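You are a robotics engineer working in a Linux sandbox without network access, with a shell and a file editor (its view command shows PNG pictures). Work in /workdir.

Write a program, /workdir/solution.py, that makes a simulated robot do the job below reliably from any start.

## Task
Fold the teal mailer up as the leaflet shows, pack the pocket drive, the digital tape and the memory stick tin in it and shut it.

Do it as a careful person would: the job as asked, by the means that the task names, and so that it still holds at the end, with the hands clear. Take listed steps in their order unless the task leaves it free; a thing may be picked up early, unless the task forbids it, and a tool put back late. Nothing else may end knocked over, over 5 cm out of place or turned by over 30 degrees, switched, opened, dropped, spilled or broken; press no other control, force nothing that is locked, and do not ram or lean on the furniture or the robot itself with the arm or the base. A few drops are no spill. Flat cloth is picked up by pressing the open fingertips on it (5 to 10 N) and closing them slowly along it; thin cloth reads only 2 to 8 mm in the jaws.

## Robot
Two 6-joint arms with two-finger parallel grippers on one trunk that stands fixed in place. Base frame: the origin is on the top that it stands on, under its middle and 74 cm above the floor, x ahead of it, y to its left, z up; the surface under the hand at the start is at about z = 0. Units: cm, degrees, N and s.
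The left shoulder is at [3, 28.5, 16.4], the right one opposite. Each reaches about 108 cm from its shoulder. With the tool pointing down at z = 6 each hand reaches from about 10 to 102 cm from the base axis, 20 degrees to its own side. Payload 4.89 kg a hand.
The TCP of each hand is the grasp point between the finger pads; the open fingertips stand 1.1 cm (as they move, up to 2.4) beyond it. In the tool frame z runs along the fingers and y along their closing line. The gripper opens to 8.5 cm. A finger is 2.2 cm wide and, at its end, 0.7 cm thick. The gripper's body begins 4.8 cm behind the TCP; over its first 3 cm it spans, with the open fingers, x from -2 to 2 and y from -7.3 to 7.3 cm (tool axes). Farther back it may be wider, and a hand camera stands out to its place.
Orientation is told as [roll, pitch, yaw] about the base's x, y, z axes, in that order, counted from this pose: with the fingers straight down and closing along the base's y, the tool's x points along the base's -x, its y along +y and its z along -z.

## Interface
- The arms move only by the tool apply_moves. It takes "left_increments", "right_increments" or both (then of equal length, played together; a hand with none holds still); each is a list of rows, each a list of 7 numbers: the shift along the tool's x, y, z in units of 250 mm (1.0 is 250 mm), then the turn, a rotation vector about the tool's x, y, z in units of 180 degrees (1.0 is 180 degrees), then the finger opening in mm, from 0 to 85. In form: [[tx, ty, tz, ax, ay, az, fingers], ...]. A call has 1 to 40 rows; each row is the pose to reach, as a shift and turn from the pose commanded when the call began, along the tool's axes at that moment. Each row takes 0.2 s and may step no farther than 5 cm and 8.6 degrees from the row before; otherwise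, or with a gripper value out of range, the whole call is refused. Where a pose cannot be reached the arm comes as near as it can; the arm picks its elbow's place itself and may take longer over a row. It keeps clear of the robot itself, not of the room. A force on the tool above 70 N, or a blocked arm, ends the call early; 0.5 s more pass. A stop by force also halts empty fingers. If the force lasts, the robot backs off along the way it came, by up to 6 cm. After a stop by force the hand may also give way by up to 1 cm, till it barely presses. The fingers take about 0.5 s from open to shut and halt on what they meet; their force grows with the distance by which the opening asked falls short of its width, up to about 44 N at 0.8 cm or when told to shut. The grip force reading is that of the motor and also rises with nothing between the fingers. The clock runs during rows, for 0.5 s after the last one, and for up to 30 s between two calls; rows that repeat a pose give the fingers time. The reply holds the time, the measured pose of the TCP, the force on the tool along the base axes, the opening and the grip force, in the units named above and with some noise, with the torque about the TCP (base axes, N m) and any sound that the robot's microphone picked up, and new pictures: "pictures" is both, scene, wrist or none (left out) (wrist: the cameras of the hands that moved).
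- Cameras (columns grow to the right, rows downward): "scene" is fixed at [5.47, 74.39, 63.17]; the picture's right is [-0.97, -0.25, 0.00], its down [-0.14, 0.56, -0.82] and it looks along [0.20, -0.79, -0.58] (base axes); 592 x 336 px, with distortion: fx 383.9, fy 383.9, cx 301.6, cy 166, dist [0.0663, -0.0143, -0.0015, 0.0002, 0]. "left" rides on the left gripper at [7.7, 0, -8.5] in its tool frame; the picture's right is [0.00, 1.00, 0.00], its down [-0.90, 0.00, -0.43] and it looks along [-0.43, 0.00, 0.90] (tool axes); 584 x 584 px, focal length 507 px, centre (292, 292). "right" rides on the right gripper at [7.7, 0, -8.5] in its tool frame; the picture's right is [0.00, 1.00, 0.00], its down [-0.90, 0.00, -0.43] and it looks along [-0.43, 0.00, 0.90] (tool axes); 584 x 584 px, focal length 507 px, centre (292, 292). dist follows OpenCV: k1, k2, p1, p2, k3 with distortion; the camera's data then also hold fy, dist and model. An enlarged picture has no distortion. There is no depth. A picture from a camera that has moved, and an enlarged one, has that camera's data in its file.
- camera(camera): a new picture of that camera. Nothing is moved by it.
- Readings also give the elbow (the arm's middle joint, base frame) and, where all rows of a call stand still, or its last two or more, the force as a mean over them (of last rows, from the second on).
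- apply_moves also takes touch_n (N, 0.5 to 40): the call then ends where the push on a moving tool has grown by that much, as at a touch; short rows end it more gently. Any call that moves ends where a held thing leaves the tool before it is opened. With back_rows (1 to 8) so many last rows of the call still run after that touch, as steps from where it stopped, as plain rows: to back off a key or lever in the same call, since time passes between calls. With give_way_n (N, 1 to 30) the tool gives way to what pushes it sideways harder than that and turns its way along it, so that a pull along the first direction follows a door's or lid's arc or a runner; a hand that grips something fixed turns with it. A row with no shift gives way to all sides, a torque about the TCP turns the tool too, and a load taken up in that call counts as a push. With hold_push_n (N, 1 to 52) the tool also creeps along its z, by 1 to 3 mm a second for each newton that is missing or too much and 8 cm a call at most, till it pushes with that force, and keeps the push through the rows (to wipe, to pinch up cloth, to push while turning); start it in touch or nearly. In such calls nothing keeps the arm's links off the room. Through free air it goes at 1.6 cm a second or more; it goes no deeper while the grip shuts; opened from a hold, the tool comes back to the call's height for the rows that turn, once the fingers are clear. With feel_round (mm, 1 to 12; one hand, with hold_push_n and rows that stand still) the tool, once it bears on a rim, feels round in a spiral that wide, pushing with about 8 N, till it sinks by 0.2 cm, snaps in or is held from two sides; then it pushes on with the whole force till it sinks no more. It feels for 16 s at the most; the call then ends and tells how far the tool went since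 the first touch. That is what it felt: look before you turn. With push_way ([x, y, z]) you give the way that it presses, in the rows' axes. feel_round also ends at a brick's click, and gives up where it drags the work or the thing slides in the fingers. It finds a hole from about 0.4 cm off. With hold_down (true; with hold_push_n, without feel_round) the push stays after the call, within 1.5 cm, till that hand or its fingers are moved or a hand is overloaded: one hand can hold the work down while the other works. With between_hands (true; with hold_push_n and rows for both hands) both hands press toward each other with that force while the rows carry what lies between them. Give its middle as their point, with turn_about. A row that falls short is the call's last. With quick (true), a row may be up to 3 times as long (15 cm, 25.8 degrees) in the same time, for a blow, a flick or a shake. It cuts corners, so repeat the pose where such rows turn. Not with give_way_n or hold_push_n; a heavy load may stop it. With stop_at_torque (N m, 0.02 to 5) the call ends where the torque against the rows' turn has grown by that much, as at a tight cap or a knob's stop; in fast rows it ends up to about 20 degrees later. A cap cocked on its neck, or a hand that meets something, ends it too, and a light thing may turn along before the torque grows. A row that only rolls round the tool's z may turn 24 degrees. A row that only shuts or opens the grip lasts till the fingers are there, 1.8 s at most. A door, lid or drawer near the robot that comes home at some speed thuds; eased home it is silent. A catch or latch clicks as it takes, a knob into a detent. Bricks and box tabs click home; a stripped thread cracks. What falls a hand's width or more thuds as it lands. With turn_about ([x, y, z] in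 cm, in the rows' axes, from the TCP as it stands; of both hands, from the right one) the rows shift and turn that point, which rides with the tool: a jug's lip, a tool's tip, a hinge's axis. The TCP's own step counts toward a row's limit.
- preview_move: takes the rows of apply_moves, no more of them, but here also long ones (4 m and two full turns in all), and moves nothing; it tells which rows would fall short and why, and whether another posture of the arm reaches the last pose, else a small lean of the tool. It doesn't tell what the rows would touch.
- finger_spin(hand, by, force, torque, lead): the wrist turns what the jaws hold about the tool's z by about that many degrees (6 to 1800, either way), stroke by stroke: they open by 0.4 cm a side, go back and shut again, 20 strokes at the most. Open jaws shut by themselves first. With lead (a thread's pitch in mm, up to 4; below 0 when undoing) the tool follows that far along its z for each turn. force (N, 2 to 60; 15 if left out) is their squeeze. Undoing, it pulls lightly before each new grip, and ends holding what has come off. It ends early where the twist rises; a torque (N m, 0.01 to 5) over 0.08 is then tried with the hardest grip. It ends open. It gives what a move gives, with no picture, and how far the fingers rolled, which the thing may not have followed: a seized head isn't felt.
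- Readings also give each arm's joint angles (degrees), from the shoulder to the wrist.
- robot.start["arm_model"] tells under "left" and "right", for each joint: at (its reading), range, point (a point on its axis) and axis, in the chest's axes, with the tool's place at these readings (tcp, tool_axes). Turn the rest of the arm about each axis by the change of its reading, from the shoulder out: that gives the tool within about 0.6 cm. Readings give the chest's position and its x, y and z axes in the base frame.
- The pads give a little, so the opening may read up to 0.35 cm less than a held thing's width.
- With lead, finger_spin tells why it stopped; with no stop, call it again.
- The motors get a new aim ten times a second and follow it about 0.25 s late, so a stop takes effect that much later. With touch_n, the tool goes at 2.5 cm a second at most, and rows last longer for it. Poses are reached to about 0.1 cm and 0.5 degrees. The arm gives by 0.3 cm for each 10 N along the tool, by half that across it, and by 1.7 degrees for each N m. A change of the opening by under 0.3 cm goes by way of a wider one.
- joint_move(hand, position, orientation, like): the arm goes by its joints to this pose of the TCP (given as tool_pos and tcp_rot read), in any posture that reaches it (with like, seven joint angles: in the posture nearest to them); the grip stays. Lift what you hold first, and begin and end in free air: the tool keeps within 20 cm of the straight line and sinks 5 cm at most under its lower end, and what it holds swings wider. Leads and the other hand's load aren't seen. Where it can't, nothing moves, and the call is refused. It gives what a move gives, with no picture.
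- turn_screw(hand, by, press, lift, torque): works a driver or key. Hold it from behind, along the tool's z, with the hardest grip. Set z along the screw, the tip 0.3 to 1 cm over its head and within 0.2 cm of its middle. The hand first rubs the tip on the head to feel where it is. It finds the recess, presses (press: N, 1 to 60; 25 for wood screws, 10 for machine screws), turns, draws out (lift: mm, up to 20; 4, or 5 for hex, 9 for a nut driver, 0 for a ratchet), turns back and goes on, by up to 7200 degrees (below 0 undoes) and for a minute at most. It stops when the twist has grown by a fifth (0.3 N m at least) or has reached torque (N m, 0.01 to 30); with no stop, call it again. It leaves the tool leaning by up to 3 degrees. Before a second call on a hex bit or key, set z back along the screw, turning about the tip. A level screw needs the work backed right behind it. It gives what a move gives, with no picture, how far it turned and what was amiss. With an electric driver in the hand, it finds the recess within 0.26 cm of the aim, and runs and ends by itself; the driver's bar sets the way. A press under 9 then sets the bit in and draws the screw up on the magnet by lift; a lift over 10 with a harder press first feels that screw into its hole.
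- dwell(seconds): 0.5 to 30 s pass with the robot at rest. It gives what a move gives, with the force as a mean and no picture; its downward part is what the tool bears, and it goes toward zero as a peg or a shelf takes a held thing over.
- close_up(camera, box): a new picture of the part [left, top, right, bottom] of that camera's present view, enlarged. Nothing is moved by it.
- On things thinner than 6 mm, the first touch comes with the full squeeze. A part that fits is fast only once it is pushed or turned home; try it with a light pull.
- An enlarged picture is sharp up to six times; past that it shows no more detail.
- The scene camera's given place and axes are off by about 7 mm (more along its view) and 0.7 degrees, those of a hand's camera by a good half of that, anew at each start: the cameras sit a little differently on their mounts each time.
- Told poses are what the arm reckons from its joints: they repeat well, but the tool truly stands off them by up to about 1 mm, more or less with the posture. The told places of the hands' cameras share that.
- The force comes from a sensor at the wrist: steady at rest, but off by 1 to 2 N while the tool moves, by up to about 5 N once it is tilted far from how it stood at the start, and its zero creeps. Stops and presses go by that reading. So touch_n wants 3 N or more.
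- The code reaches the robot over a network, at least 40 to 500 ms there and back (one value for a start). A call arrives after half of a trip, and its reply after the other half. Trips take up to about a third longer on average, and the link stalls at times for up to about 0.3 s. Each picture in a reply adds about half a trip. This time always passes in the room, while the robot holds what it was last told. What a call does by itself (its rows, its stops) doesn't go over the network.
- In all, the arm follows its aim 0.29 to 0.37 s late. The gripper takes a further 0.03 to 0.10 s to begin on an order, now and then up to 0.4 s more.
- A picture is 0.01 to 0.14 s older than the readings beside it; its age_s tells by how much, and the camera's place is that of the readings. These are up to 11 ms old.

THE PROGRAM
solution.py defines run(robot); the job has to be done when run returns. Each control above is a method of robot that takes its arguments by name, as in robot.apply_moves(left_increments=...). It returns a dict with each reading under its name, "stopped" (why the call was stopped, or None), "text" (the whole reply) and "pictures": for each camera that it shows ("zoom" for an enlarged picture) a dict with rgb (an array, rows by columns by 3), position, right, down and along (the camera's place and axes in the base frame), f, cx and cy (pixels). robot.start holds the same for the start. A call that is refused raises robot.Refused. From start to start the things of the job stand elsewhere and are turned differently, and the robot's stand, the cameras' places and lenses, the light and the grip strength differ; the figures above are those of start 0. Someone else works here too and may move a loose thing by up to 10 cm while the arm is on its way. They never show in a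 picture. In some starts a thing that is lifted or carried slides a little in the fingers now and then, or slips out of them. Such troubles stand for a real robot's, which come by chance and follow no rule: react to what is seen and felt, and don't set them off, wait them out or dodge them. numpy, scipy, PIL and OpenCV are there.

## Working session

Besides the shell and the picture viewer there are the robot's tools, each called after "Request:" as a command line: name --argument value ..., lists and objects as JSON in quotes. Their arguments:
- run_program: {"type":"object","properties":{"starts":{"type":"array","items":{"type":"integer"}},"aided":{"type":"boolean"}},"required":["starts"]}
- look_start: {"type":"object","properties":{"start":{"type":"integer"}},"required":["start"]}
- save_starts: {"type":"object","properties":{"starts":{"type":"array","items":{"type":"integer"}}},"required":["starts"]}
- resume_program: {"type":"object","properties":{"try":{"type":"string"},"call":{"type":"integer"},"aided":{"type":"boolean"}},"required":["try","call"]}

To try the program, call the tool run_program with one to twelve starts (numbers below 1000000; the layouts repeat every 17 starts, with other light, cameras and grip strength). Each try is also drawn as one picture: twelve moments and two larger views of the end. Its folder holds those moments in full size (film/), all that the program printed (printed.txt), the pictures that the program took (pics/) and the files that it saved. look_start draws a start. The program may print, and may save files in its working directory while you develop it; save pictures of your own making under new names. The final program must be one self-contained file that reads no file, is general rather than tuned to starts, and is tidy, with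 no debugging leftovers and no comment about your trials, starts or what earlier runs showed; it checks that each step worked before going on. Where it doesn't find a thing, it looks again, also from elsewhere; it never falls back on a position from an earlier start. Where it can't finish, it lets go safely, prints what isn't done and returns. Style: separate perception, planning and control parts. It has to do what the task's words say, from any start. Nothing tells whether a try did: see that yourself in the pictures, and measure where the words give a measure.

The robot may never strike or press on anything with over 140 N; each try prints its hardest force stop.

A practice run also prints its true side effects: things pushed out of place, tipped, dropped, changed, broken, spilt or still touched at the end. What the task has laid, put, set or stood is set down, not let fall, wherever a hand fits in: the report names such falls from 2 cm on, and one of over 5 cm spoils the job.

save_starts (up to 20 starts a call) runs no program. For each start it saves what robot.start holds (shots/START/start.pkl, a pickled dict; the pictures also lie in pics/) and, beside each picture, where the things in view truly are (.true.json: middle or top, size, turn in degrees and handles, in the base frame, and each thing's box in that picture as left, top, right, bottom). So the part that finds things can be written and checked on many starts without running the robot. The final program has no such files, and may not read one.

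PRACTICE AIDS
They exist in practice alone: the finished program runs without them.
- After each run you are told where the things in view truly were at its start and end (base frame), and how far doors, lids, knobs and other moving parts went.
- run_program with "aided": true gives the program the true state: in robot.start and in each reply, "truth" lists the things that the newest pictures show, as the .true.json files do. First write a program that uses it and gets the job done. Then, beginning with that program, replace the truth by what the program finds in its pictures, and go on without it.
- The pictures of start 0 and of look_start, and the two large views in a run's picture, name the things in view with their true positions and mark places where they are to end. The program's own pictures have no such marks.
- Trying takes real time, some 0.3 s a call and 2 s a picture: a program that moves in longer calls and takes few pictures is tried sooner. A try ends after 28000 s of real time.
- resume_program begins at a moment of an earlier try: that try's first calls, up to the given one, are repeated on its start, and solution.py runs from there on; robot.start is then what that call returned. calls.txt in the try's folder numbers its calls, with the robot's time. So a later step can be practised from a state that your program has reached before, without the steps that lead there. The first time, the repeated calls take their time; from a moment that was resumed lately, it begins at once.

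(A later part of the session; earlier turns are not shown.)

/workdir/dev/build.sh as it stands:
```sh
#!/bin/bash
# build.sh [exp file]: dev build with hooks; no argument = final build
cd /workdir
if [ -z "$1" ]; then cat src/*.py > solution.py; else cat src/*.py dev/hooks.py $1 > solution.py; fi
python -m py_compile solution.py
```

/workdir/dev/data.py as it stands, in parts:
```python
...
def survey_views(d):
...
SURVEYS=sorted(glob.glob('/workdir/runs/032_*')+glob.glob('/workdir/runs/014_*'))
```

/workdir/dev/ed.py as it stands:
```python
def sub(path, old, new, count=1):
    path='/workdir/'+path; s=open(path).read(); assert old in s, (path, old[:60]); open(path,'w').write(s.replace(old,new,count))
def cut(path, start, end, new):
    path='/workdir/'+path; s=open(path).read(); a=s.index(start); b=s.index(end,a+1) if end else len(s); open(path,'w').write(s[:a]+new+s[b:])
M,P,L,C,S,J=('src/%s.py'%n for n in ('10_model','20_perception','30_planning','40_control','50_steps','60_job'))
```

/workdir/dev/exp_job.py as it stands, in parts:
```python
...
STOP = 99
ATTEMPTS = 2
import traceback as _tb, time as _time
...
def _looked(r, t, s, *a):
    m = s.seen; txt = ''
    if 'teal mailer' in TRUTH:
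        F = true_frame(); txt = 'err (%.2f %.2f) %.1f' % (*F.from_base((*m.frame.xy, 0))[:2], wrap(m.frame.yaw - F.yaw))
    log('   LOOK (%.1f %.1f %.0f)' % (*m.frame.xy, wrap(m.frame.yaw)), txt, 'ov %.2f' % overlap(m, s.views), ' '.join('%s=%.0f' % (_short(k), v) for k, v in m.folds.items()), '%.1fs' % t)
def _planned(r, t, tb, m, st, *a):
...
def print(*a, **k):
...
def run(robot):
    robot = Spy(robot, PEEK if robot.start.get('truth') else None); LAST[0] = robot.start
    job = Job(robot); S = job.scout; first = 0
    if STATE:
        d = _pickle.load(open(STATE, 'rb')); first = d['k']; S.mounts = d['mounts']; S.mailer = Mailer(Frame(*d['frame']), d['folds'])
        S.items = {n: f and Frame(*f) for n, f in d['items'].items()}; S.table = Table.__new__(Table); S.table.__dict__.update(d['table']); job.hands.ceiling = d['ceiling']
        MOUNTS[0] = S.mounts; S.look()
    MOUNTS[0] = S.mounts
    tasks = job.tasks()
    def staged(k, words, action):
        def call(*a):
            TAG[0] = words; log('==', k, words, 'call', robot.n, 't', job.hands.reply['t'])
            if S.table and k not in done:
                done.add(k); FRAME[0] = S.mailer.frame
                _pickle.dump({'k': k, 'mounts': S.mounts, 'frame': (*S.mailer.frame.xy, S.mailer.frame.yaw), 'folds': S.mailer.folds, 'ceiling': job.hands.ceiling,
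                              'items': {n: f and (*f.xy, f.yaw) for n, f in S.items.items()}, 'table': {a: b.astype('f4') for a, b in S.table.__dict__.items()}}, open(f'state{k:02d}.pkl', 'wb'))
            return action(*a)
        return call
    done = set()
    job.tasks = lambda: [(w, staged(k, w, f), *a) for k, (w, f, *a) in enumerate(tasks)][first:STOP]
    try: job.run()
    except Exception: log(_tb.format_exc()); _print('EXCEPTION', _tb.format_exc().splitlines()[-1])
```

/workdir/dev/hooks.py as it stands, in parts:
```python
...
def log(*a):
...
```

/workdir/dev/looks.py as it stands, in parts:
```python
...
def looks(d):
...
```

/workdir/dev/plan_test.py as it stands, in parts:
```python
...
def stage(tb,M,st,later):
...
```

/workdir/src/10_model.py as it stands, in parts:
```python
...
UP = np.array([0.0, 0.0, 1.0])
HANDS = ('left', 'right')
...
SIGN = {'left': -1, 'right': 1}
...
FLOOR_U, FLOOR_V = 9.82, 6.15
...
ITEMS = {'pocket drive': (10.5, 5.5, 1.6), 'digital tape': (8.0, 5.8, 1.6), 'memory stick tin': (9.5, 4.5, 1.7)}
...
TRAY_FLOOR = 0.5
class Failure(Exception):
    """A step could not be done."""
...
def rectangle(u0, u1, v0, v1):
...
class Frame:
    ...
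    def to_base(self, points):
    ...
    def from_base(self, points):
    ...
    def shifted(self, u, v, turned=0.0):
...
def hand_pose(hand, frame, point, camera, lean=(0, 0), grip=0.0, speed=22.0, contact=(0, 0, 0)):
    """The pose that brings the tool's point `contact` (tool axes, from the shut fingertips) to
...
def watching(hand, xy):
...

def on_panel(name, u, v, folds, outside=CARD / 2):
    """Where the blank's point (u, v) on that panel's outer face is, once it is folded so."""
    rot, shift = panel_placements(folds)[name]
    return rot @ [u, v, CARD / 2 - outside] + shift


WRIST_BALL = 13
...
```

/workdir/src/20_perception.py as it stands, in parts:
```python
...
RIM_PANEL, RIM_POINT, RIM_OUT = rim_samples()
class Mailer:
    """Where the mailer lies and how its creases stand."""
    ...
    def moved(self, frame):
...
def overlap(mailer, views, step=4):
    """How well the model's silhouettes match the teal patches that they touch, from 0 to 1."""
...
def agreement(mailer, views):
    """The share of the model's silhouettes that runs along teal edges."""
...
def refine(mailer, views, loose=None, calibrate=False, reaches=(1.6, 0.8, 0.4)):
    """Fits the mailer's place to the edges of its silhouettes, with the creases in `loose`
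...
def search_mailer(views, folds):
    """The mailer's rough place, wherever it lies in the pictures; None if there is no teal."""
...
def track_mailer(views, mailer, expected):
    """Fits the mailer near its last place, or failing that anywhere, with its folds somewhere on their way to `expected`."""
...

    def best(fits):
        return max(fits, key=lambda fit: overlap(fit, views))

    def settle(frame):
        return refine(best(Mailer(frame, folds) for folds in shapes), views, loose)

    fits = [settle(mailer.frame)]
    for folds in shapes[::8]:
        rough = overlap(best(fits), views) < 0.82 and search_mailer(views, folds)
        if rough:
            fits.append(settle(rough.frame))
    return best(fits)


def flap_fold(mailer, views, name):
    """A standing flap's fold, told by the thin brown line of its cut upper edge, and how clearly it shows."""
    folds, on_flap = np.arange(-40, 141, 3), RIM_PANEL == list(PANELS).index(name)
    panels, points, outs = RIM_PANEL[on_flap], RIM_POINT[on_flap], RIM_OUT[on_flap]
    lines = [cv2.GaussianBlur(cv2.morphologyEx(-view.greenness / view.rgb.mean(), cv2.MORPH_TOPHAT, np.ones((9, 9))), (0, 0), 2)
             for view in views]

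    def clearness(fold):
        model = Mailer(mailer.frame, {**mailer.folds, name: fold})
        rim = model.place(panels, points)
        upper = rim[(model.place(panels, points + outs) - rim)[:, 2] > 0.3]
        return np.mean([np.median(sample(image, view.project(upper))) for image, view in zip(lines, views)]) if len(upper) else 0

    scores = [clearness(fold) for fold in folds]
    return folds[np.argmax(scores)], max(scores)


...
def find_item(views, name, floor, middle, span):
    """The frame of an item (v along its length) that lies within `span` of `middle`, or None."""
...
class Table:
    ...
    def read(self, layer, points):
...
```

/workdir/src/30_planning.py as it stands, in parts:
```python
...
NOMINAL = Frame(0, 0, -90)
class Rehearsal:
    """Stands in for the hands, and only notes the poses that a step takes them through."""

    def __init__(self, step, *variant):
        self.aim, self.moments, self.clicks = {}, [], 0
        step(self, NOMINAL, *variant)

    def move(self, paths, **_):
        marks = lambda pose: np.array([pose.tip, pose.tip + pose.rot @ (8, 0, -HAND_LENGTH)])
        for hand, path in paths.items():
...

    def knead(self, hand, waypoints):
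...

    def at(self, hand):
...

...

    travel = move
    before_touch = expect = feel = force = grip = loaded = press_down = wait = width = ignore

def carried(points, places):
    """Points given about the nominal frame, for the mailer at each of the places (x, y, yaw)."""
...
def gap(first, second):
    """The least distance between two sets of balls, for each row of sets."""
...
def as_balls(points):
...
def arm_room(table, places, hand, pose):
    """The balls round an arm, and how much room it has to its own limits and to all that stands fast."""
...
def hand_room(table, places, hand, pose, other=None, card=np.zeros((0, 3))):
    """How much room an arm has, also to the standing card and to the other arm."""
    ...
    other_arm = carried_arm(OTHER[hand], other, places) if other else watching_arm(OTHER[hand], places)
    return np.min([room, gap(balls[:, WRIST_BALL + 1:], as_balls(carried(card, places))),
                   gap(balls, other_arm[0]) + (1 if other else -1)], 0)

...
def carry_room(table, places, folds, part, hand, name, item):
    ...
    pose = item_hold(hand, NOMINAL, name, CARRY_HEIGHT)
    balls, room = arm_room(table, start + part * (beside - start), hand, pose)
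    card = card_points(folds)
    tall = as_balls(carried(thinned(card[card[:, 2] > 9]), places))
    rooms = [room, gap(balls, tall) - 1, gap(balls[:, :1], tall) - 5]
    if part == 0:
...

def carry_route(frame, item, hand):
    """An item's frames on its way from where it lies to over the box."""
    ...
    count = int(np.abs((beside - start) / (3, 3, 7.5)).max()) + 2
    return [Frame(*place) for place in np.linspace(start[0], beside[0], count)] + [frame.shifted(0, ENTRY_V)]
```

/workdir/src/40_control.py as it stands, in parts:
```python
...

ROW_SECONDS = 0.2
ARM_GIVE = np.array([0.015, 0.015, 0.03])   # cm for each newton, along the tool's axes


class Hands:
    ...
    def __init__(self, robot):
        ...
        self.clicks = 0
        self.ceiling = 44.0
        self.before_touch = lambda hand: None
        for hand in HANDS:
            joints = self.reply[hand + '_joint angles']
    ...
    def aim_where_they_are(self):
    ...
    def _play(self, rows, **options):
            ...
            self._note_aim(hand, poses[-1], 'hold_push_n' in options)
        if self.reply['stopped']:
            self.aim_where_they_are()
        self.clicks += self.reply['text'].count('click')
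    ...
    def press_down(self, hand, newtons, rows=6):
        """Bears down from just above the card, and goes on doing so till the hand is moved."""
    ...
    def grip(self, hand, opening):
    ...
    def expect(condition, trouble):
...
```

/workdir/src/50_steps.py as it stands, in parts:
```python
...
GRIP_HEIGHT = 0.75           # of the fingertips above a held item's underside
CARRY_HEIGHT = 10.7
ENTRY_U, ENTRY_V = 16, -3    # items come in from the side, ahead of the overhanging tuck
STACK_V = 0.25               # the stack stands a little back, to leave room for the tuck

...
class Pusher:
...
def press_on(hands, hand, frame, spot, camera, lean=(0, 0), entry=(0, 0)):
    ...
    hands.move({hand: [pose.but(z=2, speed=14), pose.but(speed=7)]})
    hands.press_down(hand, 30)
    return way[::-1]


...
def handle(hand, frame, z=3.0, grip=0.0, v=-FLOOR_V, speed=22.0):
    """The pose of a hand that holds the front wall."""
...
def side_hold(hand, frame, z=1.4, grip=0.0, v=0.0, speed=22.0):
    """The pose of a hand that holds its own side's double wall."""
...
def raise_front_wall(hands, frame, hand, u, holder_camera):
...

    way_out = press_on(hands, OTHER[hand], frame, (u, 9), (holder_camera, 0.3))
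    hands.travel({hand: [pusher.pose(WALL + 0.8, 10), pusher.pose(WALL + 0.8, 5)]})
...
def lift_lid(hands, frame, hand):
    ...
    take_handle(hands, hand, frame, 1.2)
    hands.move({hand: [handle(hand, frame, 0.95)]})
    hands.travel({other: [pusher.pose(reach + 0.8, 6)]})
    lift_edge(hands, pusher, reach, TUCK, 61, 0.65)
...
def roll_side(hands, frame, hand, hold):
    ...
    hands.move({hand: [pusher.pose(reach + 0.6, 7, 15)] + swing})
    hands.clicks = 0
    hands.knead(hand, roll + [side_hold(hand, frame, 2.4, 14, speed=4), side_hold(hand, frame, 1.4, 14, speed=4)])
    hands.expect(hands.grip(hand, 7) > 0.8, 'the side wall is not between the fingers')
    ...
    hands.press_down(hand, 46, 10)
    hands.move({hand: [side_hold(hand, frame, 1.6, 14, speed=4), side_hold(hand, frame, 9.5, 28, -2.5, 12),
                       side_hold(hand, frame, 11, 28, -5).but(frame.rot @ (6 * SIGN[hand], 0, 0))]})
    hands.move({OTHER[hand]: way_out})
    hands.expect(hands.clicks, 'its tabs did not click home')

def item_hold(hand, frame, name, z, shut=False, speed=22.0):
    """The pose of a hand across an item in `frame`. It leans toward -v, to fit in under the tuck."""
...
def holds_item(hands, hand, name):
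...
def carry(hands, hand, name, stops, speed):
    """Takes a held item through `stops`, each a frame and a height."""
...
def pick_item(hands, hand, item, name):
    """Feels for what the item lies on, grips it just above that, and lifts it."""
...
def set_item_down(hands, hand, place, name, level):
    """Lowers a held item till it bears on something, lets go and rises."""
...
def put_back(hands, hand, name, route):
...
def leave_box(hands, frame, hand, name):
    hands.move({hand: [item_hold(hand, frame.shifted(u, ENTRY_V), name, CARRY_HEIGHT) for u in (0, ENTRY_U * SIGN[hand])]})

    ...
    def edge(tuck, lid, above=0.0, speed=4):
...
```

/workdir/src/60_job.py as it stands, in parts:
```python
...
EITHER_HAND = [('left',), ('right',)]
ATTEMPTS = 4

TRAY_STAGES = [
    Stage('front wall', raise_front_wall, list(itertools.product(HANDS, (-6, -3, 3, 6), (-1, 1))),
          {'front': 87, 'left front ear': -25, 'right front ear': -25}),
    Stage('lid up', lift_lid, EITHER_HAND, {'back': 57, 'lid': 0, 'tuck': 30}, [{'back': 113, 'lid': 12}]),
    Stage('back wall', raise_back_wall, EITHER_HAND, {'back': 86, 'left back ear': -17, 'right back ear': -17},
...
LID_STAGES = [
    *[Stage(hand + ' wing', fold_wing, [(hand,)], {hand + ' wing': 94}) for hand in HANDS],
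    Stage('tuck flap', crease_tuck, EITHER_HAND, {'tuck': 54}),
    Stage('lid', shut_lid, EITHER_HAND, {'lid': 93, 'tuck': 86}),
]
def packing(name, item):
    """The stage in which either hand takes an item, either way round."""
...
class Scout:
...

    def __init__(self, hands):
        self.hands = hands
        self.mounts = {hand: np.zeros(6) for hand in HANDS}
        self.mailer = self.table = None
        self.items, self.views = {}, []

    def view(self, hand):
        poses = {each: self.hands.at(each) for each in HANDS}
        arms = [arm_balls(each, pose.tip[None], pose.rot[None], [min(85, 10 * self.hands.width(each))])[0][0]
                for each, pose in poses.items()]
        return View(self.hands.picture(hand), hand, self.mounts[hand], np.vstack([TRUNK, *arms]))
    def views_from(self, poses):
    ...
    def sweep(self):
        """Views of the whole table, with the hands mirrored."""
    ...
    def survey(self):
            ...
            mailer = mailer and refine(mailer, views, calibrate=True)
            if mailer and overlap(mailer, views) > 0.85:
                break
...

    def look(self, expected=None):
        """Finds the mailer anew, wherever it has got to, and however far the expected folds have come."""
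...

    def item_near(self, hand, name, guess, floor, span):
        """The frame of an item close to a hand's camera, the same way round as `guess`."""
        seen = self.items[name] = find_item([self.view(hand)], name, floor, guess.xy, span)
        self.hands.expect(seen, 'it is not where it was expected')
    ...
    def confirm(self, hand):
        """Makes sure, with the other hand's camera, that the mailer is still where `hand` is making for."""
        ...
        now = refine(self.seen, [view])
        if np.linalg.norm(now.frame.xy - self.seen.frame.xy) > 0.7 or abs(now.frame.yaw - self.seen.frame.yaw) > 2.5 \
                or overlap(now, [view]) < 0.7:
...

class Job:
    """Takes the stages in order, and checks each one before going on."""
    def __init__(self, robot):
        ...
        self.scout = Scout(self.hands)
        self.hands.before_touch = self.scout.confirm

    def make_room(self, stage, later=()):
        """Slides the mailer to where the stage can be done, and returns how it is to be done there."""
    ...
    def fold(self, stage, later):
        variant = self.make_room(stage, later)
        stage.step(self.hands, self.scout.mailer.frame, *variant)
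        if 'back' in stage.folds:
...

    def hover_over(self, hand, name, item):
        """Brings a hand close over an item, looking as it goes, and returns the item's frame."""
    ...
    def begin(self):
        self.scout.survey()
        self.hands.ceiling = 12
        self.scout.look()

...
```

```bash
cd /workdir && grep -A0 -h "LOOK" runs/037_start{17,18,19,20,24,27}/log.txt | grep -v "lbe" | grep "B=" | sed 's/.*ov//' | awk 'NR%2==1' ; for s in 17 18 19 20 24 27; do grep "lift_lid<fold" runs/037_start$s/log.txt | tail -3 | sed 's/.*|//; s/M\[.*t[0-9]//' | tr '\n' ';'; echo; done; python - <<'EOF'
import sys; sys.path.insert(0,'dev')
from ed import *
# control
sub(C,"ROW_SECONDS = 0.2\n","ROW_SECONDS = 0.2\nCEILING = 30.0                              # fingertips pass over everything at this height\n")
sub(C,"        self.ceiling = 44.0\n        self.before_touch = lambda hand: None\n","        self.confirm = lambda hand: None\n")
sub(C,"self.ceiling","CEILING")
cut(C,"        if self.reply['stopped']:\n            self.aim_where","    def move(","""        stopped, short = self.reply['stopped'], 'out of reach' in self.reply['text']
        self.clicks += self.reply['text'].count('click')
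        if stopped or short:
            self.aim_where_they_are()
        self.expect(not short, 'a hand could not get where it had to go')
        self.expect('passed its limit' not in (stopped or ''), 'a hand met something hard')
        return stopped

""")
s=open('/workdir/'+S).read().replace('before_touch','confirm'); open('/workdir/'+S,'w').write(s)
sub(L,'before_touch = expect','confirm = expect')
# arm-to-arm margin
sub(L,"""    return np.min([room, gap(balls[:, WRIST_BALL + 1:], as_balls(carried(card, places))),
                   gap(balls, other_arm[0]) + (1 if other else -1)], 0)""","""    wary = np.outer(np.arange(balls.shape[1]) >= WRIST_BALL, (0, 0, 0, 1.4))
    return np.min([room, gap(balls[:, WRIST_BALL + 1:], as_balls(carried(card, places))),
                   gap(balls + wary, other_arm[0] + wary) + (1 if other else 0)], 0)""")
sub(L,"""    balls, room = arm_room(table, start + part * (beside - start), hand, pose)
""","""    stops = start + part * (beside - start)
    balls, room = arm_room(table, stops, hand, pose)
""")
sub(L,"gap(balls[:, :1], tall) - 5]","gap(as_balls(carried(CARRY_HEIGHT * UP[None], stops)), tall) - 7]")
sub(S,"ENTRY_U, ENTRY_V = 16, -3 ","ENTRY_U, ENTRY_V = 21, -4 ")
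sub(S,"STACK_V = 0.25               # the stack stands a little back, to leave room for the tuck","STACK_V = 1.1                # the stack is set against the back wall, to leave room for the tuck")
sub(L,"[frame.shifted(0, ENTRY_V)]","[frame]")
sub(S,"[item_hold(hand, frame.shifted(u, ENTRY_V), name, CARRY_HEIGHT) for u in (0, ENTRY_U * SIGN[hand])]","[item_hold(hand, frame.shifted(part * SIGN[hand] * ENTRY_U, part * ENTRY_V), name, CARRY_HEIGHT)\n                       for part in (0, 0.7)]")
sub(S,"    hands.press_down(hand, 30)\n","    hands.press_down(hand, 30)\n    hands.confirm(hand)\n")
sub(S,"(u, 9), (holder_camera, 0.3))","(u, 9), (holder_camera, 0.3), (0, 10))")
sub(S,"    hands.move({hand: [handle(hand, frame, 0.95)]})\n","    hands.confirm(hand)\n    hands.move({hand: [handle(hand, frame, 0.95)]})\n")
cut(S,"    hands.clicks = 0\n","    hands.move({hand: [side_hold(hand, frame, 1.6, 14","""    hands.knead(hand, roll + [side_hold(hand, frame, 2.4, 14, speed=4)])
    for _ in range(3):
        for opening in (7, 14):
            hands.knead(hand, [side_hold(hand, frame, 1.3, hands.aim[hand].grip, speed=4)])
            hands.expect(hands.grip(hand, opening) > 0.8, 'the side wall is not between the fingers')
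            hands.knead(hand, [side_hold(hand, frame, 0.1, opening, speed=1)])
            hands.press_down(hand, 46, 14)
        if hands.clicks:
            break
""")
sub(S,"'its tabs did not click home'","'the tabs did not click home'")
# perception
sub(P,'''told by the thin brown line of its cut upper edge, and how clearly it shows."""''','''told by the thin brown line of its cut upper edge."""''')
sub(P,'''    scores = [clearness(fold) for fold in folds]
    return folds[np.argmax(scores)], max(scores)
''','''    return max(range(-40, 141, 3), key=clearness)
''')
sub(P,"folds, on_flap = np.arange(-40, 141, 3), RIM_PANEL","on_flap = RIM_PANEL")
cut(P,'    def best(fits):','def flap_fold','''    def settle(frame):
        likeliest = max(shapes, key=lambda folds: overlap(Mailer(frame, folds), views) - 0.004 * shapes.index(folds))
        fit = refine(Mailer(frame, likeliest), views, loose)
        return agreement(fit, views), fit

    fits = [settle(mailer.frame)]
    for folds in shapes[::8]:
        rough = fits[-1][0] < 0.75 and search_mailer(views, folds)
        if rough:
            fits.append(settle(rough.frame))
    return max(fits, key=lambda fit: fit[0])[1]


''')
cut(J,'    def __init__(self, hands):','    def view(self','''    def __init__(self, hands):
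        self.hands = hands
        self.mounts = {hand: np.zeros(6) for hand in HANDS}
        self.mailer = None           # with the folds of the stages that are done
        self.expected = {}           # the folds of the stage under way
        self.seen = None             # the mailer as the latest views show it
        self.table = None
        self.items, self.views = {}, []

''')
cut(J,'    def look(self','    def item_near','''    def look(self):
        """Finds the mailer anew, wherever it has got to, and however far the expected folds have come."""
        for _ in range(ATTEMPTS):
            before = self.mailer.frame
            self.views = self.views_from({hand: watching(hand, before.xy) for hand in HANDS})
            self.seen = track_mailer(self.views, self.mailer, self.expected)
            found = agreement(self.seen, self.views) > GOOD_FIT
            now = self.seen if found else track_mailer(self.sweep()[:4], self.mailer, self.expected)
            self.mailer = self.mailer.moved(now.frame)
            if found and np.linalg.norm(now.frame.xy - before.xy) < 8:
                return
        raise Failure('the mailer was lost from sight')

    def check_folds(self):
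        """Makes sure that the expected folds have been made, and from then on counts them as done."""
        self.look()
        for name, fold in self.expected.items():
            if fold > 45:
                now = flap_fold(self.seen, self.views, name) if name.endswith(('ear', 'wing')) else self.seen.folds[name]
                self.hands.expect(-12 < now - fold < 25, f'the crease "{name}" stands at {now:.0f} degrees, not {fold}')
        self.mailer, self.expected = Mailer(self.mailer.frame, {**self.mailer.folds, **self.expected}), {}

''')
cut(J,"        if np.linalg.norm(now.frame.xy - self.seen","class Job",'''        near = np.linalg.norm(now.frame.xy - self.seen.frame.xy) < 0.7 and abs(now.frame.yaw - self.seen.frame.yaw) < 2.5
        self.hands.expect(near and agreement(now, [view]) > GOOD_FIT, 'the mailer has moved')


''')
sub(J,"ATTEMPTS = 4\n","ATTEMPTS = 4\nGOOD_FIT = 0.58\n")
sub(J,"if mailer and overlap(mailer, views) > 0.85:","if mailer and agreement(mailer, views) > 0.8:")
s=open('/workdir/'+J).read().replace('before_touch','confirm').replace("        self.hands.ceiling = 12\n",""); open('/workdir/'+J,'w').write(s)
cut(J,"        stage.step(self.hands","    def hover_over","""        self.scout.expected = stage.folds
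        stage.step(self.hands, self.scout.mailer.frame, *variant)
        self.scout.check_folds()

""")
sub('dev/exp_job.py',"; job.hands.ceiling = d['ceiling']","")
sub('dev/exp_job.py'," 'ceiling': job.hands.ceiling,","")
sub('dev/exp_job.py',"'ov %.2f' % overlap(m, s.views)","'ag %.2f' % agreement(m, s.views)")
EOF
sed -n '/def hover_over/,/def begin/p' src/60_job.py; cat > tmp/cw.py <<'EOF'
import sys; sys.path.insert(0,'dev')
from data import *
for d in SURVEYS+sorted(glob.glob('/workdir/runs/037_*')):
    vs,mounts=survey_views(d); M=search_mailer(vs[:4],{}); M=refine(M,vs,calibrate=True); print(d[-11:],'%.2f %.2f'%(overlap(M,vs),agreement(M,vs)),' '.join('%.2f'%agreement(M,[v]) for v in vs))
EOF
python tmp/cw.py
```

```text
 0.95 F=90 lfe=-29 rfe=-28 B=47 L=-0 T=32 0.4s
 0.94 F=90 lfe=-25 rfe=-25 B=46 L=-0 T=33 0.3s
 0.95 F=90 lfe=-23 rfe=-23 B=47 L=-1 T=32 0.4s
 0.94 F=89 lfe=-20 rfe=-19 B=49 L=-1 T=32 0.3s
 0.95 F=90 lfe=-23 rfe=-23 B=50 L=-0 T=32 0.4s
 0.94 F=90 lfe=-23 rfe=-23 B=48 L=-1 T=32 0.3s
  L=7 T=29; B=47 L=1 T=32; ;
  L=8; B=46 L=1; ;
  L=7; B=46 L=1; ;
  F=88 L=7 T=29; B=46 L=1 T=32; ;
 F=89 L=8; B=50 L=1; ;
  F=89 L=7; B=46 L=1; ;
    def hover_over(self, hand, name, item):
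        """Brings a hand close over an item, looking as it goes, and returns the item's frame."""
        for z in (14, 7, 7, 7):
            (self.hands.travel if z > 7 else self.hands.move)({hand: [item_hold(hand, item, name, z)] * 2})
            before, item = item, self.scout.item_near(hand, name, item, TRAY_FLOOR, z / 2)
            if z == 7 and np.linalg.norm(item.xy - before.xy) < 1.5:
                return item
        raise Failure('it does not stay in one place')

    def pack(self, name, level):
        scout, hands = self.scout, self.hands
        stage, *later = [packing(each, scout.items[each]) for each in list(ITEMS)[list(ITEMS).index(name):] if scout.items[each]]
        hand, _, item = self.make_room(stage, later + LID_STAGES)
        item = self.hover_over(hand, name, item)
        route = carry_route(scout.mailer.frame, item, hand)
        pick_item(hands, hand, item, name)
        try:
            carry(hands, hand, name, [(place, CARRY_HEIGHT) for place in route], 18)
            held = scout.item_near(hand, name, route[-1], CARRY_HEIGHT - GRIP_HEIGHT, 2.5)
            hands.confirm(hand)
        except Failure:
            if holds_item(hands, hand, name):
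                put_back(hands, hand, name, route)
                scout.items[name] = item
            raise
        u, v, _ = held.from_base((*route[-1].xy, 0))
        set_item_down(hands, hand, scout.mailer.frame.shifted(u, STACK_V + v, route[-1].yaw - held.yaw), name, level)
        leave_box(hands, scout.mailer.frame, hand, name)
        scout.look()
        scout.items[name] = find_item(scout.views, name, level, scout.mailer.frame.xy, 5)

    def begin(self):
/014_start1 0.96 0.98 0.98 0.98 1.00 0.98 0.97 0.97
/014_start6 0.96 0.98 0.98 1.00 0.97 0.98 0.96 0.98
/014_start7 0.96 0.99 0.98 0.99 1.00 0.98 0.98 0.99
/032_start0 0.96 0.99 0.98 0.99 0.98 0.99 0.98 1.00
032_start10 0.96 0.98 0.98 0.98 0.97 0.98 0.97 0.99
032_start13 0.96 0.97 0.98 0.98 0.97 0.99 0.97 0.96
032_start14 0.96 0.98 0.99 0.98 0.98 0.98 0.96 0.99
/032_start2 0.96 0.98 0.98 0.98 0.98 0.98 0.97 0.99
/032_start3 0.96 1.00 1.00 1.00 1.00 1.00 1.00 0.99
/032_start5 0.96 0.98 0.97 0.98 0.99 0.98 0.98 0.99
/032_start8 0.96 0.98 0.99 0.98 1.00 0.97 0.98 0.98
037_start17 0.96 0.98 0.97 0.99 0.98 0.99 0.98 1.00
037_start18 0.96 0.98 0.98 0.98 0.99 0.98 0.98 0.99
037_start19 0.97 0.98 0.99 0.99 0.98 0.99 0.97 1.00
037_start20 0.96 1.00 0.99 1.00 1.00 0.99 1.00 1.00
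037_start24 0.97 0.99 0.98 0.99 0.99 0.98 0.98 0.99
037_start27 0.96 0.98 0.96 0.98 0.97 0.98 0.98 0.98
```

```bash
cd /workdir && python - <<'EOF'
import sys; sys.path.insert(0,'dev')
from ed import *
sub(J,"{'back': 57, 'lid': 0, 'tuck': 30}","{'back': 50, 'lid': 0, 'tuck': 31}")
cut(J,'    def hover_over','    def begin','''    def hover_over(self, hand, name, item):
        """Brings a hand close over an item, looking as it goes, and returns the item's frame."""
        self.scout.items[name] = None
        for z in (14, 7, 7, 7):
            (self.hands.travel if z > 7 else self.hands.move)({hand: [item_hold(hand, item, name, z)] * 2})
            before, item = item, self.scout.item_near(hand, name, item, TRAY_FLOOR, 3)
            if z == 7 and np.linalg.norm(item.xy - before.xy) < 1.2:
                return item
        raise Failure('it does not stay in one place')

    def fetch(self, name, level):
        """Takes an item from where it lies to the stack in the box."""
        scout, hands = self.scout, self.hands
        stage, *later = [packing(each, scout.items[each]) for each in list(ITEMS)[list(ITEMS).index(name):] if scout.items[each]]
        hand, _, item = self.make_room(stage, later + LID_STAGES)
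        item, frame = self.hover_over(hand, name, item), scout.mailer.frame
        route = carry_route(frame, item, hand)
        try:
            pick_item(hands, hand, item, name)
            hands.confirm(hand)
            carry(hands, hand, name, [(place, CARRY_HEIGHT) for place in route], 18)
            held = scout.item_near(hand, name, frame, CARRY_HEIGHT - GRIP_HEIGHT, 3)
            hands.confirm(hand)
            slid = frame.from_base((*held.xy, 0))[1]
            set_item_down(hands, hand, frame.shifted(0, STACK_V - slid + np.clip(slid, 0, 1)), name, level)
        finally:
            if holds_item(hands, hand, name):
                put_back(hands, hand, name, route)
        leave_box(hands, frame, hand, name)

    def pack(self, name, level):
        scout = self.scout
        for _ in range(ATTEMPTS):
            if lies_in_box(scout.mailer.frame, scout.items[name] or scout.locate(name, level), name):
                return
            self.fetch(name, level)
            scout.look()
        raise Failure('it does not stay in the box')

''')
sub(J,'''    def item_near(self''','''    def locate(self, name, level):
        """Looks for an item in the box, and then all over the table."""
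        item = find_item(self.views, name, level, self.mailer.frame.xy, 7) or find_item(self.sweep()[:4], name, TRAY_FLOOR, (35, 0), 42)
        self.hands.expect(item, 'it is nowhere to be seen')
        self.items[name] = item
        return item

    def item_near(self''')
sub(J,"seen = self.items[name] = find_item","seen = find_item")
sub(J,'''    def check_folds(self):''','''    def side_view(self):
        """A view from low down, in which a lid that is ajar shows."""
        frame = self.mailer.frame
        places = np.array([[*frame.xy, frame.yaw]])
        hand = max(HANDS, key=lambda hand: hand_room(self.table, places, hand, peering(hand, NOMINAL)))
        return self.views_from({hand: peering(hand, frame)})

    def check_folds(self):''')
sub(M,'def on_panel(','''def peering(hand, frame):
    """The pose in which a hand's camera sees the box from its side."""
    return hand_pose(hand, frame, (19 * SIGN[hand], -2, 14), (SIGN[hand], 0), (35 * SIGN[hand], 0), 85)


def on_panel(''')
sub(L,'def carry_route(','''def lies_in_box(frame, item, name):
    length, width, _ = ITEMS[name]
    corners = frame.from_base(item.to_base([(u, v, 0) for u, v in rectangle(-width / 2, width / 2, -length / 2, length / 2)]))
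    return np.all(np.abs(corners[:, :2]) < (FLOOR_U, FLOOR_V + 0.7))


def carry_route(''')
sub('dev/exp_job.py',"    except Exception: log","""    except Exception: log""")
open('dev/exp_job.py','a').write('''    if S.seen and S.seen.folds.get('lid', 0) > 30:
        m = refine(S.seen, S.views + S.side_view(), {'lid': 10, 'back': 3}); log('   SIDE', m.folds['lid'], m.folds['back'])
''')
sub('dev/exp_job.py','ATTEMPTS = 2','ATTEMPTS = 3')
EOF
dev/build.sh dev/exp_job.py; (python dev/plan_test.py 0 3 > tmp/a.txt 2>&1 & python dev/plan_test.py 10 13 > tmp/b.txt 2>&1; wait); cat tmp/a.txt tmp/b.txt
```

```text
/032_start0 [22.08 10.39] 161
   lid up ['left'] room 0.5 by left to [22.   1.5] -84 card 0.6 hand -0.5 2s
   left ears ['left'] room 2.3 by left to [37.   7.5] -96 card 2.3 hand 2.6 5s
   left side wall ['left'] room 1.8 by left to [31.  -1.5] -96 card 3.8 hand 11.3 5s
   pocket drive ['right', 'pocket drive'] room 2.1 by left to [35.5 12. ] -84 card 3.7 hand 9.0 27s
   digital tape ['right', 'digital tape'] room 3.7 0s
   memory stick tin ['right', 'memory stick tin'] room 3.7 0s
/032_start3 [15.06 -7.01] -110
   front wall ['left', -6, 1] room 2.3 by None to [22.  -7.5] -132 card 1.0 8s
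   lid up ['left'] room 0.4 by left to [ 20.5 -12. ] -60 card 1.0 hand 1.0 2s
   back wall ['right'] room 1.5 by left to [25. -9.] -102 card 2.1 hand 1.6 2s
   right ears ['right'] room 1.3 by left to [38.5 -1.5] -96 card 2.4 hand 6.0 2s
   left side wall ['left'] room 1.7 by left to [ 35.5 -10.5] -102 card 3.5 hand 13.1 3s
   pocket drive ['left', 'pocket drive'] room 1.4 0s
   digital tape ['left', 'digital tape'] room 3.2 0s
   memory stick tin ['left', 'memory stick tin'] room 6.0 0s
   lid ['right'] room 2.2 by left to [ 26.5 -10.5] -90 card 7.5 hand 7.7 5s
032_start10 [ 19.56 -13.21] -55
   front wall ['right', -6, -1] room 1.4 by None to [ 17.5 -16.5] -78 card 1.5 7s
   lid up ['left'] room 0.6 by left to [ 22. -12.] -54 card 0.6 hand 1.3 2s
   back wall ['right'] room 1.9 by left to [25. -9.] -114 card 2.5 hand 2.7 2s
   right ears ['right'] room 0.8 by left to [37.  0.] -96 card 1.5 hand 7.2 2s
   right side wall ['right'] room 1.9 by left to [ 35.5 -10.5] -90 card 2.0 hand 11.7 3s
   pocket drive ['left', 'pocket drive'] room 1.8 0s
   digital tape ['left', 'digital tape'] room 3.8 0s
   memory stick tin ['left', 'memory stick tin'] room 6.0 0s
   lid ['right'] room 2.1 by left to [ 26.5 -10.5] -90 card 7.5 hand 7.7 5s
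032_start13 [17.7   6.22] 133
   lid up ['left'] room 1.2 by right to [20.5 10.5] -114 card 1.6 hand 1.0 2s
   back wall ['right'] room 1.5 by left to [23.5  3. ] -126 card 2.1 hand 2.0 2s
   right ears ['right'] room 1.6 by left to [31. 12.] -90 card 1.6 hand 6.2 3s
   left side wall ['left'] room 2.6 by left to [23.5 -4.5] -108 card 1.6 hand 5.1 4s
   pocket drive ['right', 'pocket drive'] room 1.8 by left to [32.5  7.5] -84 card 3.7 hand 5.1 20s
   digital tape ['right', 'digital tape'] room 3.7 0s
   memory stick tin ['right', 'memory stick tin'] room 3.7 0s
```

```bash
cd /workdir && wc -l src/*.py && cat src/60_job.py
```

```text
  245 src/10_model.py
  318 src/20_perception.py
  243 src/30_planning.py
  130 src/40_control.py
  422 src/50_steps.py
  235 src/60_job.py
 1593 total
# ======================================================================================
# The job
# ======================================================================================

Stage = collections.namedtuple('Stage', 'name step variants folds on_the_way', defaults=[()])
EITHER_HAND = [('left',), ('right',)]
ATTEMPTS = 4
GOOD_FIT = 0.58

TRAY_STAGES = [
    Stage('front wall', raise_front_wall, list(itertools.product(HANDS, (-6, -3, 3, 6), (-1, 1))),
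          {'front': 87, 'left front ear': -25, 'right front ear': -25}),
    Stage('lid up', lift_lid, EITHER_HAND, {'back': 50, 'lid': 0, 'tuck': 31}, [{'back': 113, 'lid': 12}]),
    Stage('back wall', raise_back_wall, EITHER_HAND, {'back': 86, 'left back ear': -17, 'right back ear': -17},
          [{'back': 132}, {'back': 150}]),
    *[Stage(hand + ' ears', fold_ears, [(hand,)], {hand + ' front ear': 82, hand + ' back ear': 82}) for hand in HANDS],
    *[Stage(hand + ' side wall', roll_side, [(hand, hold)], {hand + ' outer': 90, hand + ' top': 90, hand + ' inner': 90})
      for hand, hold in (('right', press_on_floor), ('left', hold_side))],
]
LID_STAGES = [
    *[Stage(hand + ' wing', fold_wing, [(hand,)], {hand + ' wing': 94}) for hand in HANDS],
    Stage('tuck flap', crease_tuck, EITHER_HAND, {'tuck': 54}),
    Stage('lid', shut_lid, EITHER_HAND, {'lid': 93, 'tuck': 86}),
]


def packing(name, item):
    """The stage in which either hand takes an item, either way round."""
    return Stage(name, reach_in, [(hand, name, item.shifted(0, 0, turned)) for hand in HANDS for turned in (0, 180)], {})


class Scout:
    """Takes the hands' cameras to where they see, and keeps what is known of the scene."""

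    def __init__(self, hands):
        self.hands = hands
        self.mounts = {hand: np.zeros(6) for hand in HANDS}
        self.mailer = None           # with the folds of the stages that are done
        self.expected = {}           # the folds of the stage under way
        self.seen = None             # the mailer as the latest views show it
        self.table = None
        self.items, self.views = {}, []

    def view(self, hand):
        poses = {each: self.hands.at(each) for each in HANDS}
        arms = [arm_balls(each, pose.tip[None], pose.rot[None], [min(85, 10 * self.hands.width(each))])[0][0]
                for each, pose in poses.items()]
        return View(self.hands.picture(hand), hand, self.mounts[hand], np.vstack([TRUNK, *arms]))

    def views_from(self, poses):
        self.hands.travel({hand: [pose] * 2 for hand, pose in poses.items()})
        self.hands.aim_where_they_are()
        return [self.view(hand) for hand in poses]

    def sweep(self):
        """Views of the whole table, with the hands mirrored."""
        return [view for x, y, z, yaw, lean in ((28, 17, 48, 0, 15), (24, 15, 40, 90, 0), (34, 13, 30, 155, 0))
                for view in self.views_from({hand: Pose((x, -s * y, z), s * yaw, (lean, 0), 85) for hand, s in SIGN.items()})]

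    def survey(self):
        for _ in range(ATTEMPTS):
            views = self.sweep()
            mailer = search_mailer(views[:4], {})
            mailer = mailer and refine(mailer, views, calibrate=True)
            if mailer and agreement(mailer, views) > 0.8:
                break
        else:
            raise Failure('the flat mailer was not found')
        self.mailer = mailer
        self.items = {name: find_item(views[:2], name, TRAY_FLOOR, (35, 0), 42) for name in ITEMS}
        self.table = Table(views, mailer, [item for item in self.items.values() if item])

    def look(self):
        """Finds the mailer anew, wherever it has got to, and however far the expected folds have come."""
        for _ in range(ATTEMPTS):
            before = self.mailer.frame
            self.views = self.views_from({hand: watching(hand, before.xy) for hand in HANDS})
            self.seen = track_mailer(self.views, self.mailer, self.expected)
            found = agreement(self.seen, self.views) > GOOD_FIT
            now = self.seen if found else track_mailer(self.sweep()[:4], self.mailer, self.expected)
            self.mailer = self.mailer.moved(now.frame)
            if found and np.linalg.norm(now.frame.xy - before.xy) < 8:
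                return
        raise Failure('the mailer was lost from sight')

    def side_view(self):
        """A view from low down, in which a lid that is ajar shows."""
        frame = self.mailer.frame
        places = np.array([[*frame.xy, frame.yaw]])
        hand = max(HANDS, key=lambda hand: hand_room(self.table, places, hand, peering(hand, NOMINAL)))
        return self.views_from({hand: peering(hand, frame)})

    def check_folds(self):
        """Makes sure that the expected folds have been made, and from then on counts them as done."""
        self.look()
        for name, fold in self.expected.items():
            if fold > 45:
                now = flap_fold(self.seen, self.views, name) if name.endswith(('ear', 'wing')) else self.seen.folds[name]
                self.hands.expect(-12 < now - fold < 25, f'the crease "{name}" stands at {now:.0f} degrees, not {fold}')
        self.mailer, self.expected = Mailer(self.mailer.frame, {**self.mailer.folds, **self.expected}), {}

    def locate(self, name, level):
        """Looks for an item in the box, and then all over the table."""
        item = find_item(self.views, name, level, self.mailer.frame.xy, 7) or find_item(self.sweep()[:4], name, TRAY_FLOOR, (35, 0), 42)
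        self.hands.expect(item, 'it is nowhere to be seen')
        self.items[name] = item
        return item

    def item_near(self, hand, name, guess, floor, span):
        """The frame of an item close to a hand's camera, the same way round as `guess`."""
        seen = find_item([self.view(hand)], name, floor, guess.xy, span)
        self.hands.expect(seen, 'it is not where it was expected')
        return Frame(*seen.xy, guess.yaw + wrap(2 * (seen.yaw - guess.yaw)) / 2)

    def confirm(self, hand):
        """Makes sure, with the other hand's camera, that the mailer is still where `hand` is making for."""
        if self.hands.aim[OTHER[hand]].tip[2] < 25:
            return
        view = self.view(OTHER[hand])
        now = refine(self.seen, [view])
        near = np.linalg.norm(now.frame.xy - self.seen.frame.xy) < 0.7 and abs(now.frame.yaw - self.seen.frame.yaw) < 2.5
        self.hands.expect(near and agreement(now, [view]) > GOOD_FIT, 'the mailer has moved')


class Job:
    """Takes the stages in order, and checks each one before going on."""

    def __init__(self, robot):
        self.hands = Hands(robot)
        self.scout = Scout(self.hands)
        self.hands.confirm = self.scout.confirm

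    def make_room(self, stage, later=()):
        """Slides the mailer to where the stage can be done, and returns how it is to be done there."""
        scout = self.scout
        for needed in (ENOUGH_ROOM, *[LEAST_ROOM] * ATTEMPTS):
            rooms = room_in_place(scout.table, scout.mailer, stage)
            if rooms.max() > needed:
                return stage.variants[rooms.argmax()]
            hand, route = plan_move(scout.table, scout.mailer, stage, later)
            if hand:
                slide_by_handle(self.hands, hand, scout.mailer.frame, route)
                scout.mailer = scout.mailer.moved(route[-1])
                scout.look()
            else:
                self.drag(route, stage)
        raise Failure('the mailer could not be brought to a free spot')

    def drag(self, route, stage):
        scout = self.scout
        for _ in range(7):
            drag_blank(self.hands, scout.mailer.frame, next_stop(scout.mailer.frame, route))
            scout.look()
            if room_in_place(scout.table, scout.mailer, stage).max() > ENOUGH_ROOM:
                return

    def fold(self, stage, later):
        variant = self.make_room(stage, later)
        self.scout.expected = stage.folds
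        stage.step(self.hands, self.scout.mailer.frame, *variant)
        self.scout.check_folds()

    def hover_over(self, hand, name, item):
        """Brings a hand close over an item, looking as it goes, and returns the item's frame."""
        self.scout.items[name] = None
        for z in (14, 7, 7, 7):
            (self.hands.travel if z > 7 else self.hands.move)({hand: [item_hold(hand, item, name, z)] * 2})
            before, item = item, self.scout.item_near(hand, name, item, TRAY_FLOOR, 3)
            if z == 7 and np.linalg.norm(item.xy - before.xy) < 1.2:
                return item
        raise Failure('it does not stay in one place')

    def fetch(self, name, level):
        """Takes an item from where it lies to the stack in the box."""
        scout, hands = self.scout, self.hands
        stage, *later = [packing(each, scout.items[each]) for each in list(ITEMS)[list(ITEMS).index(name):] if scout.items[each]]
        hand, _, item = self.make_room(stage, later + LID_STAGES)
        item, frame = self.hover_over(hand, name, item), scout.mailer.frame
        route = carry_route(frame, item, hand)
        try:
            pick_item(hands, hand, item, name)
            hands.confirm(hand)
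            carry(hands, hand, name, [(place, CARRY_HEIGHT) for place in route], 18)
            held = scout.item_near(hand, name, frame, CARRY_HEIGHT - GRIP_HEIGHT, 3)
            hands.confirm(hand)
            slid = frame.from_base((*held.xy, 0))[1]
            set_item_down(hands, hand, frame.shifted(0, STACK_V - slid + np.clip(slid, 0, 1)), name, level)
        finally:
            if holds_item(hands, hand, name):
                put_back(hands, hand, name, route)
        leave_box(hands, frame, hand, name)

    def pack(self, name, level):
        scout = self.scout
        for _ in range(ATTEMPTS):
            if lies_in_box(scout.mailer.frame, scout.items[name] or scout.locate(name, level), name):
                return
            self.fetch(name, level)
            scout.look()
        raise Failure('it does not stay in the box')

    def begin(self):
        self.scout.survey()
        self.scout.look()

    def tasks(self):
        stages = TRAY_STAGES + LID_STAGES
        folding = [('fold the ' + stage.name, self.fold, stage, stages[number + 1:]) for number, stage in enumerate(stages)]
        levels = CARD + np.cumsum([0] + [size[2] for size in ITEMS.values()])
        packing = [('pack the ' + name, self.pack, name, level) for name, level in zip(ITEMS, levels)]
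        return [('find the mailer', self.begin)] + folding[:len(TRAY_STAGES)] + packing + folding[len(TRAY_STAGES):]

    def succeeds(self, words, action, *arguments):
        """Tries a task a few times. After a mishap the hands let go, and the next try begins with a new look."""
        for attempt in range(ATTEMPTS):
            try:
                if attempt and self.scout.table:
                    self.scout.look()
                action(*arguments)
                return True
            except Failure as trouble:
                print(f'Trying to {words}: {trouble}.')
                with contextlib.suppress(Failure):
                    withdraw(self.hands, self.scout.mailer.frame if self.scout.mailer else BASE)
        return False

    def run(self):
        tasks = self.tasks()
        while tasks and self.succeeds(*tasks[0]):
            tasks.pop(0)
        print('Not done: ' + ', '.join(task[0] for task in tasks) + '.' if tasks else 'The mailer is packed and shut.')


def run(robot):
    Job(robot).run()
```

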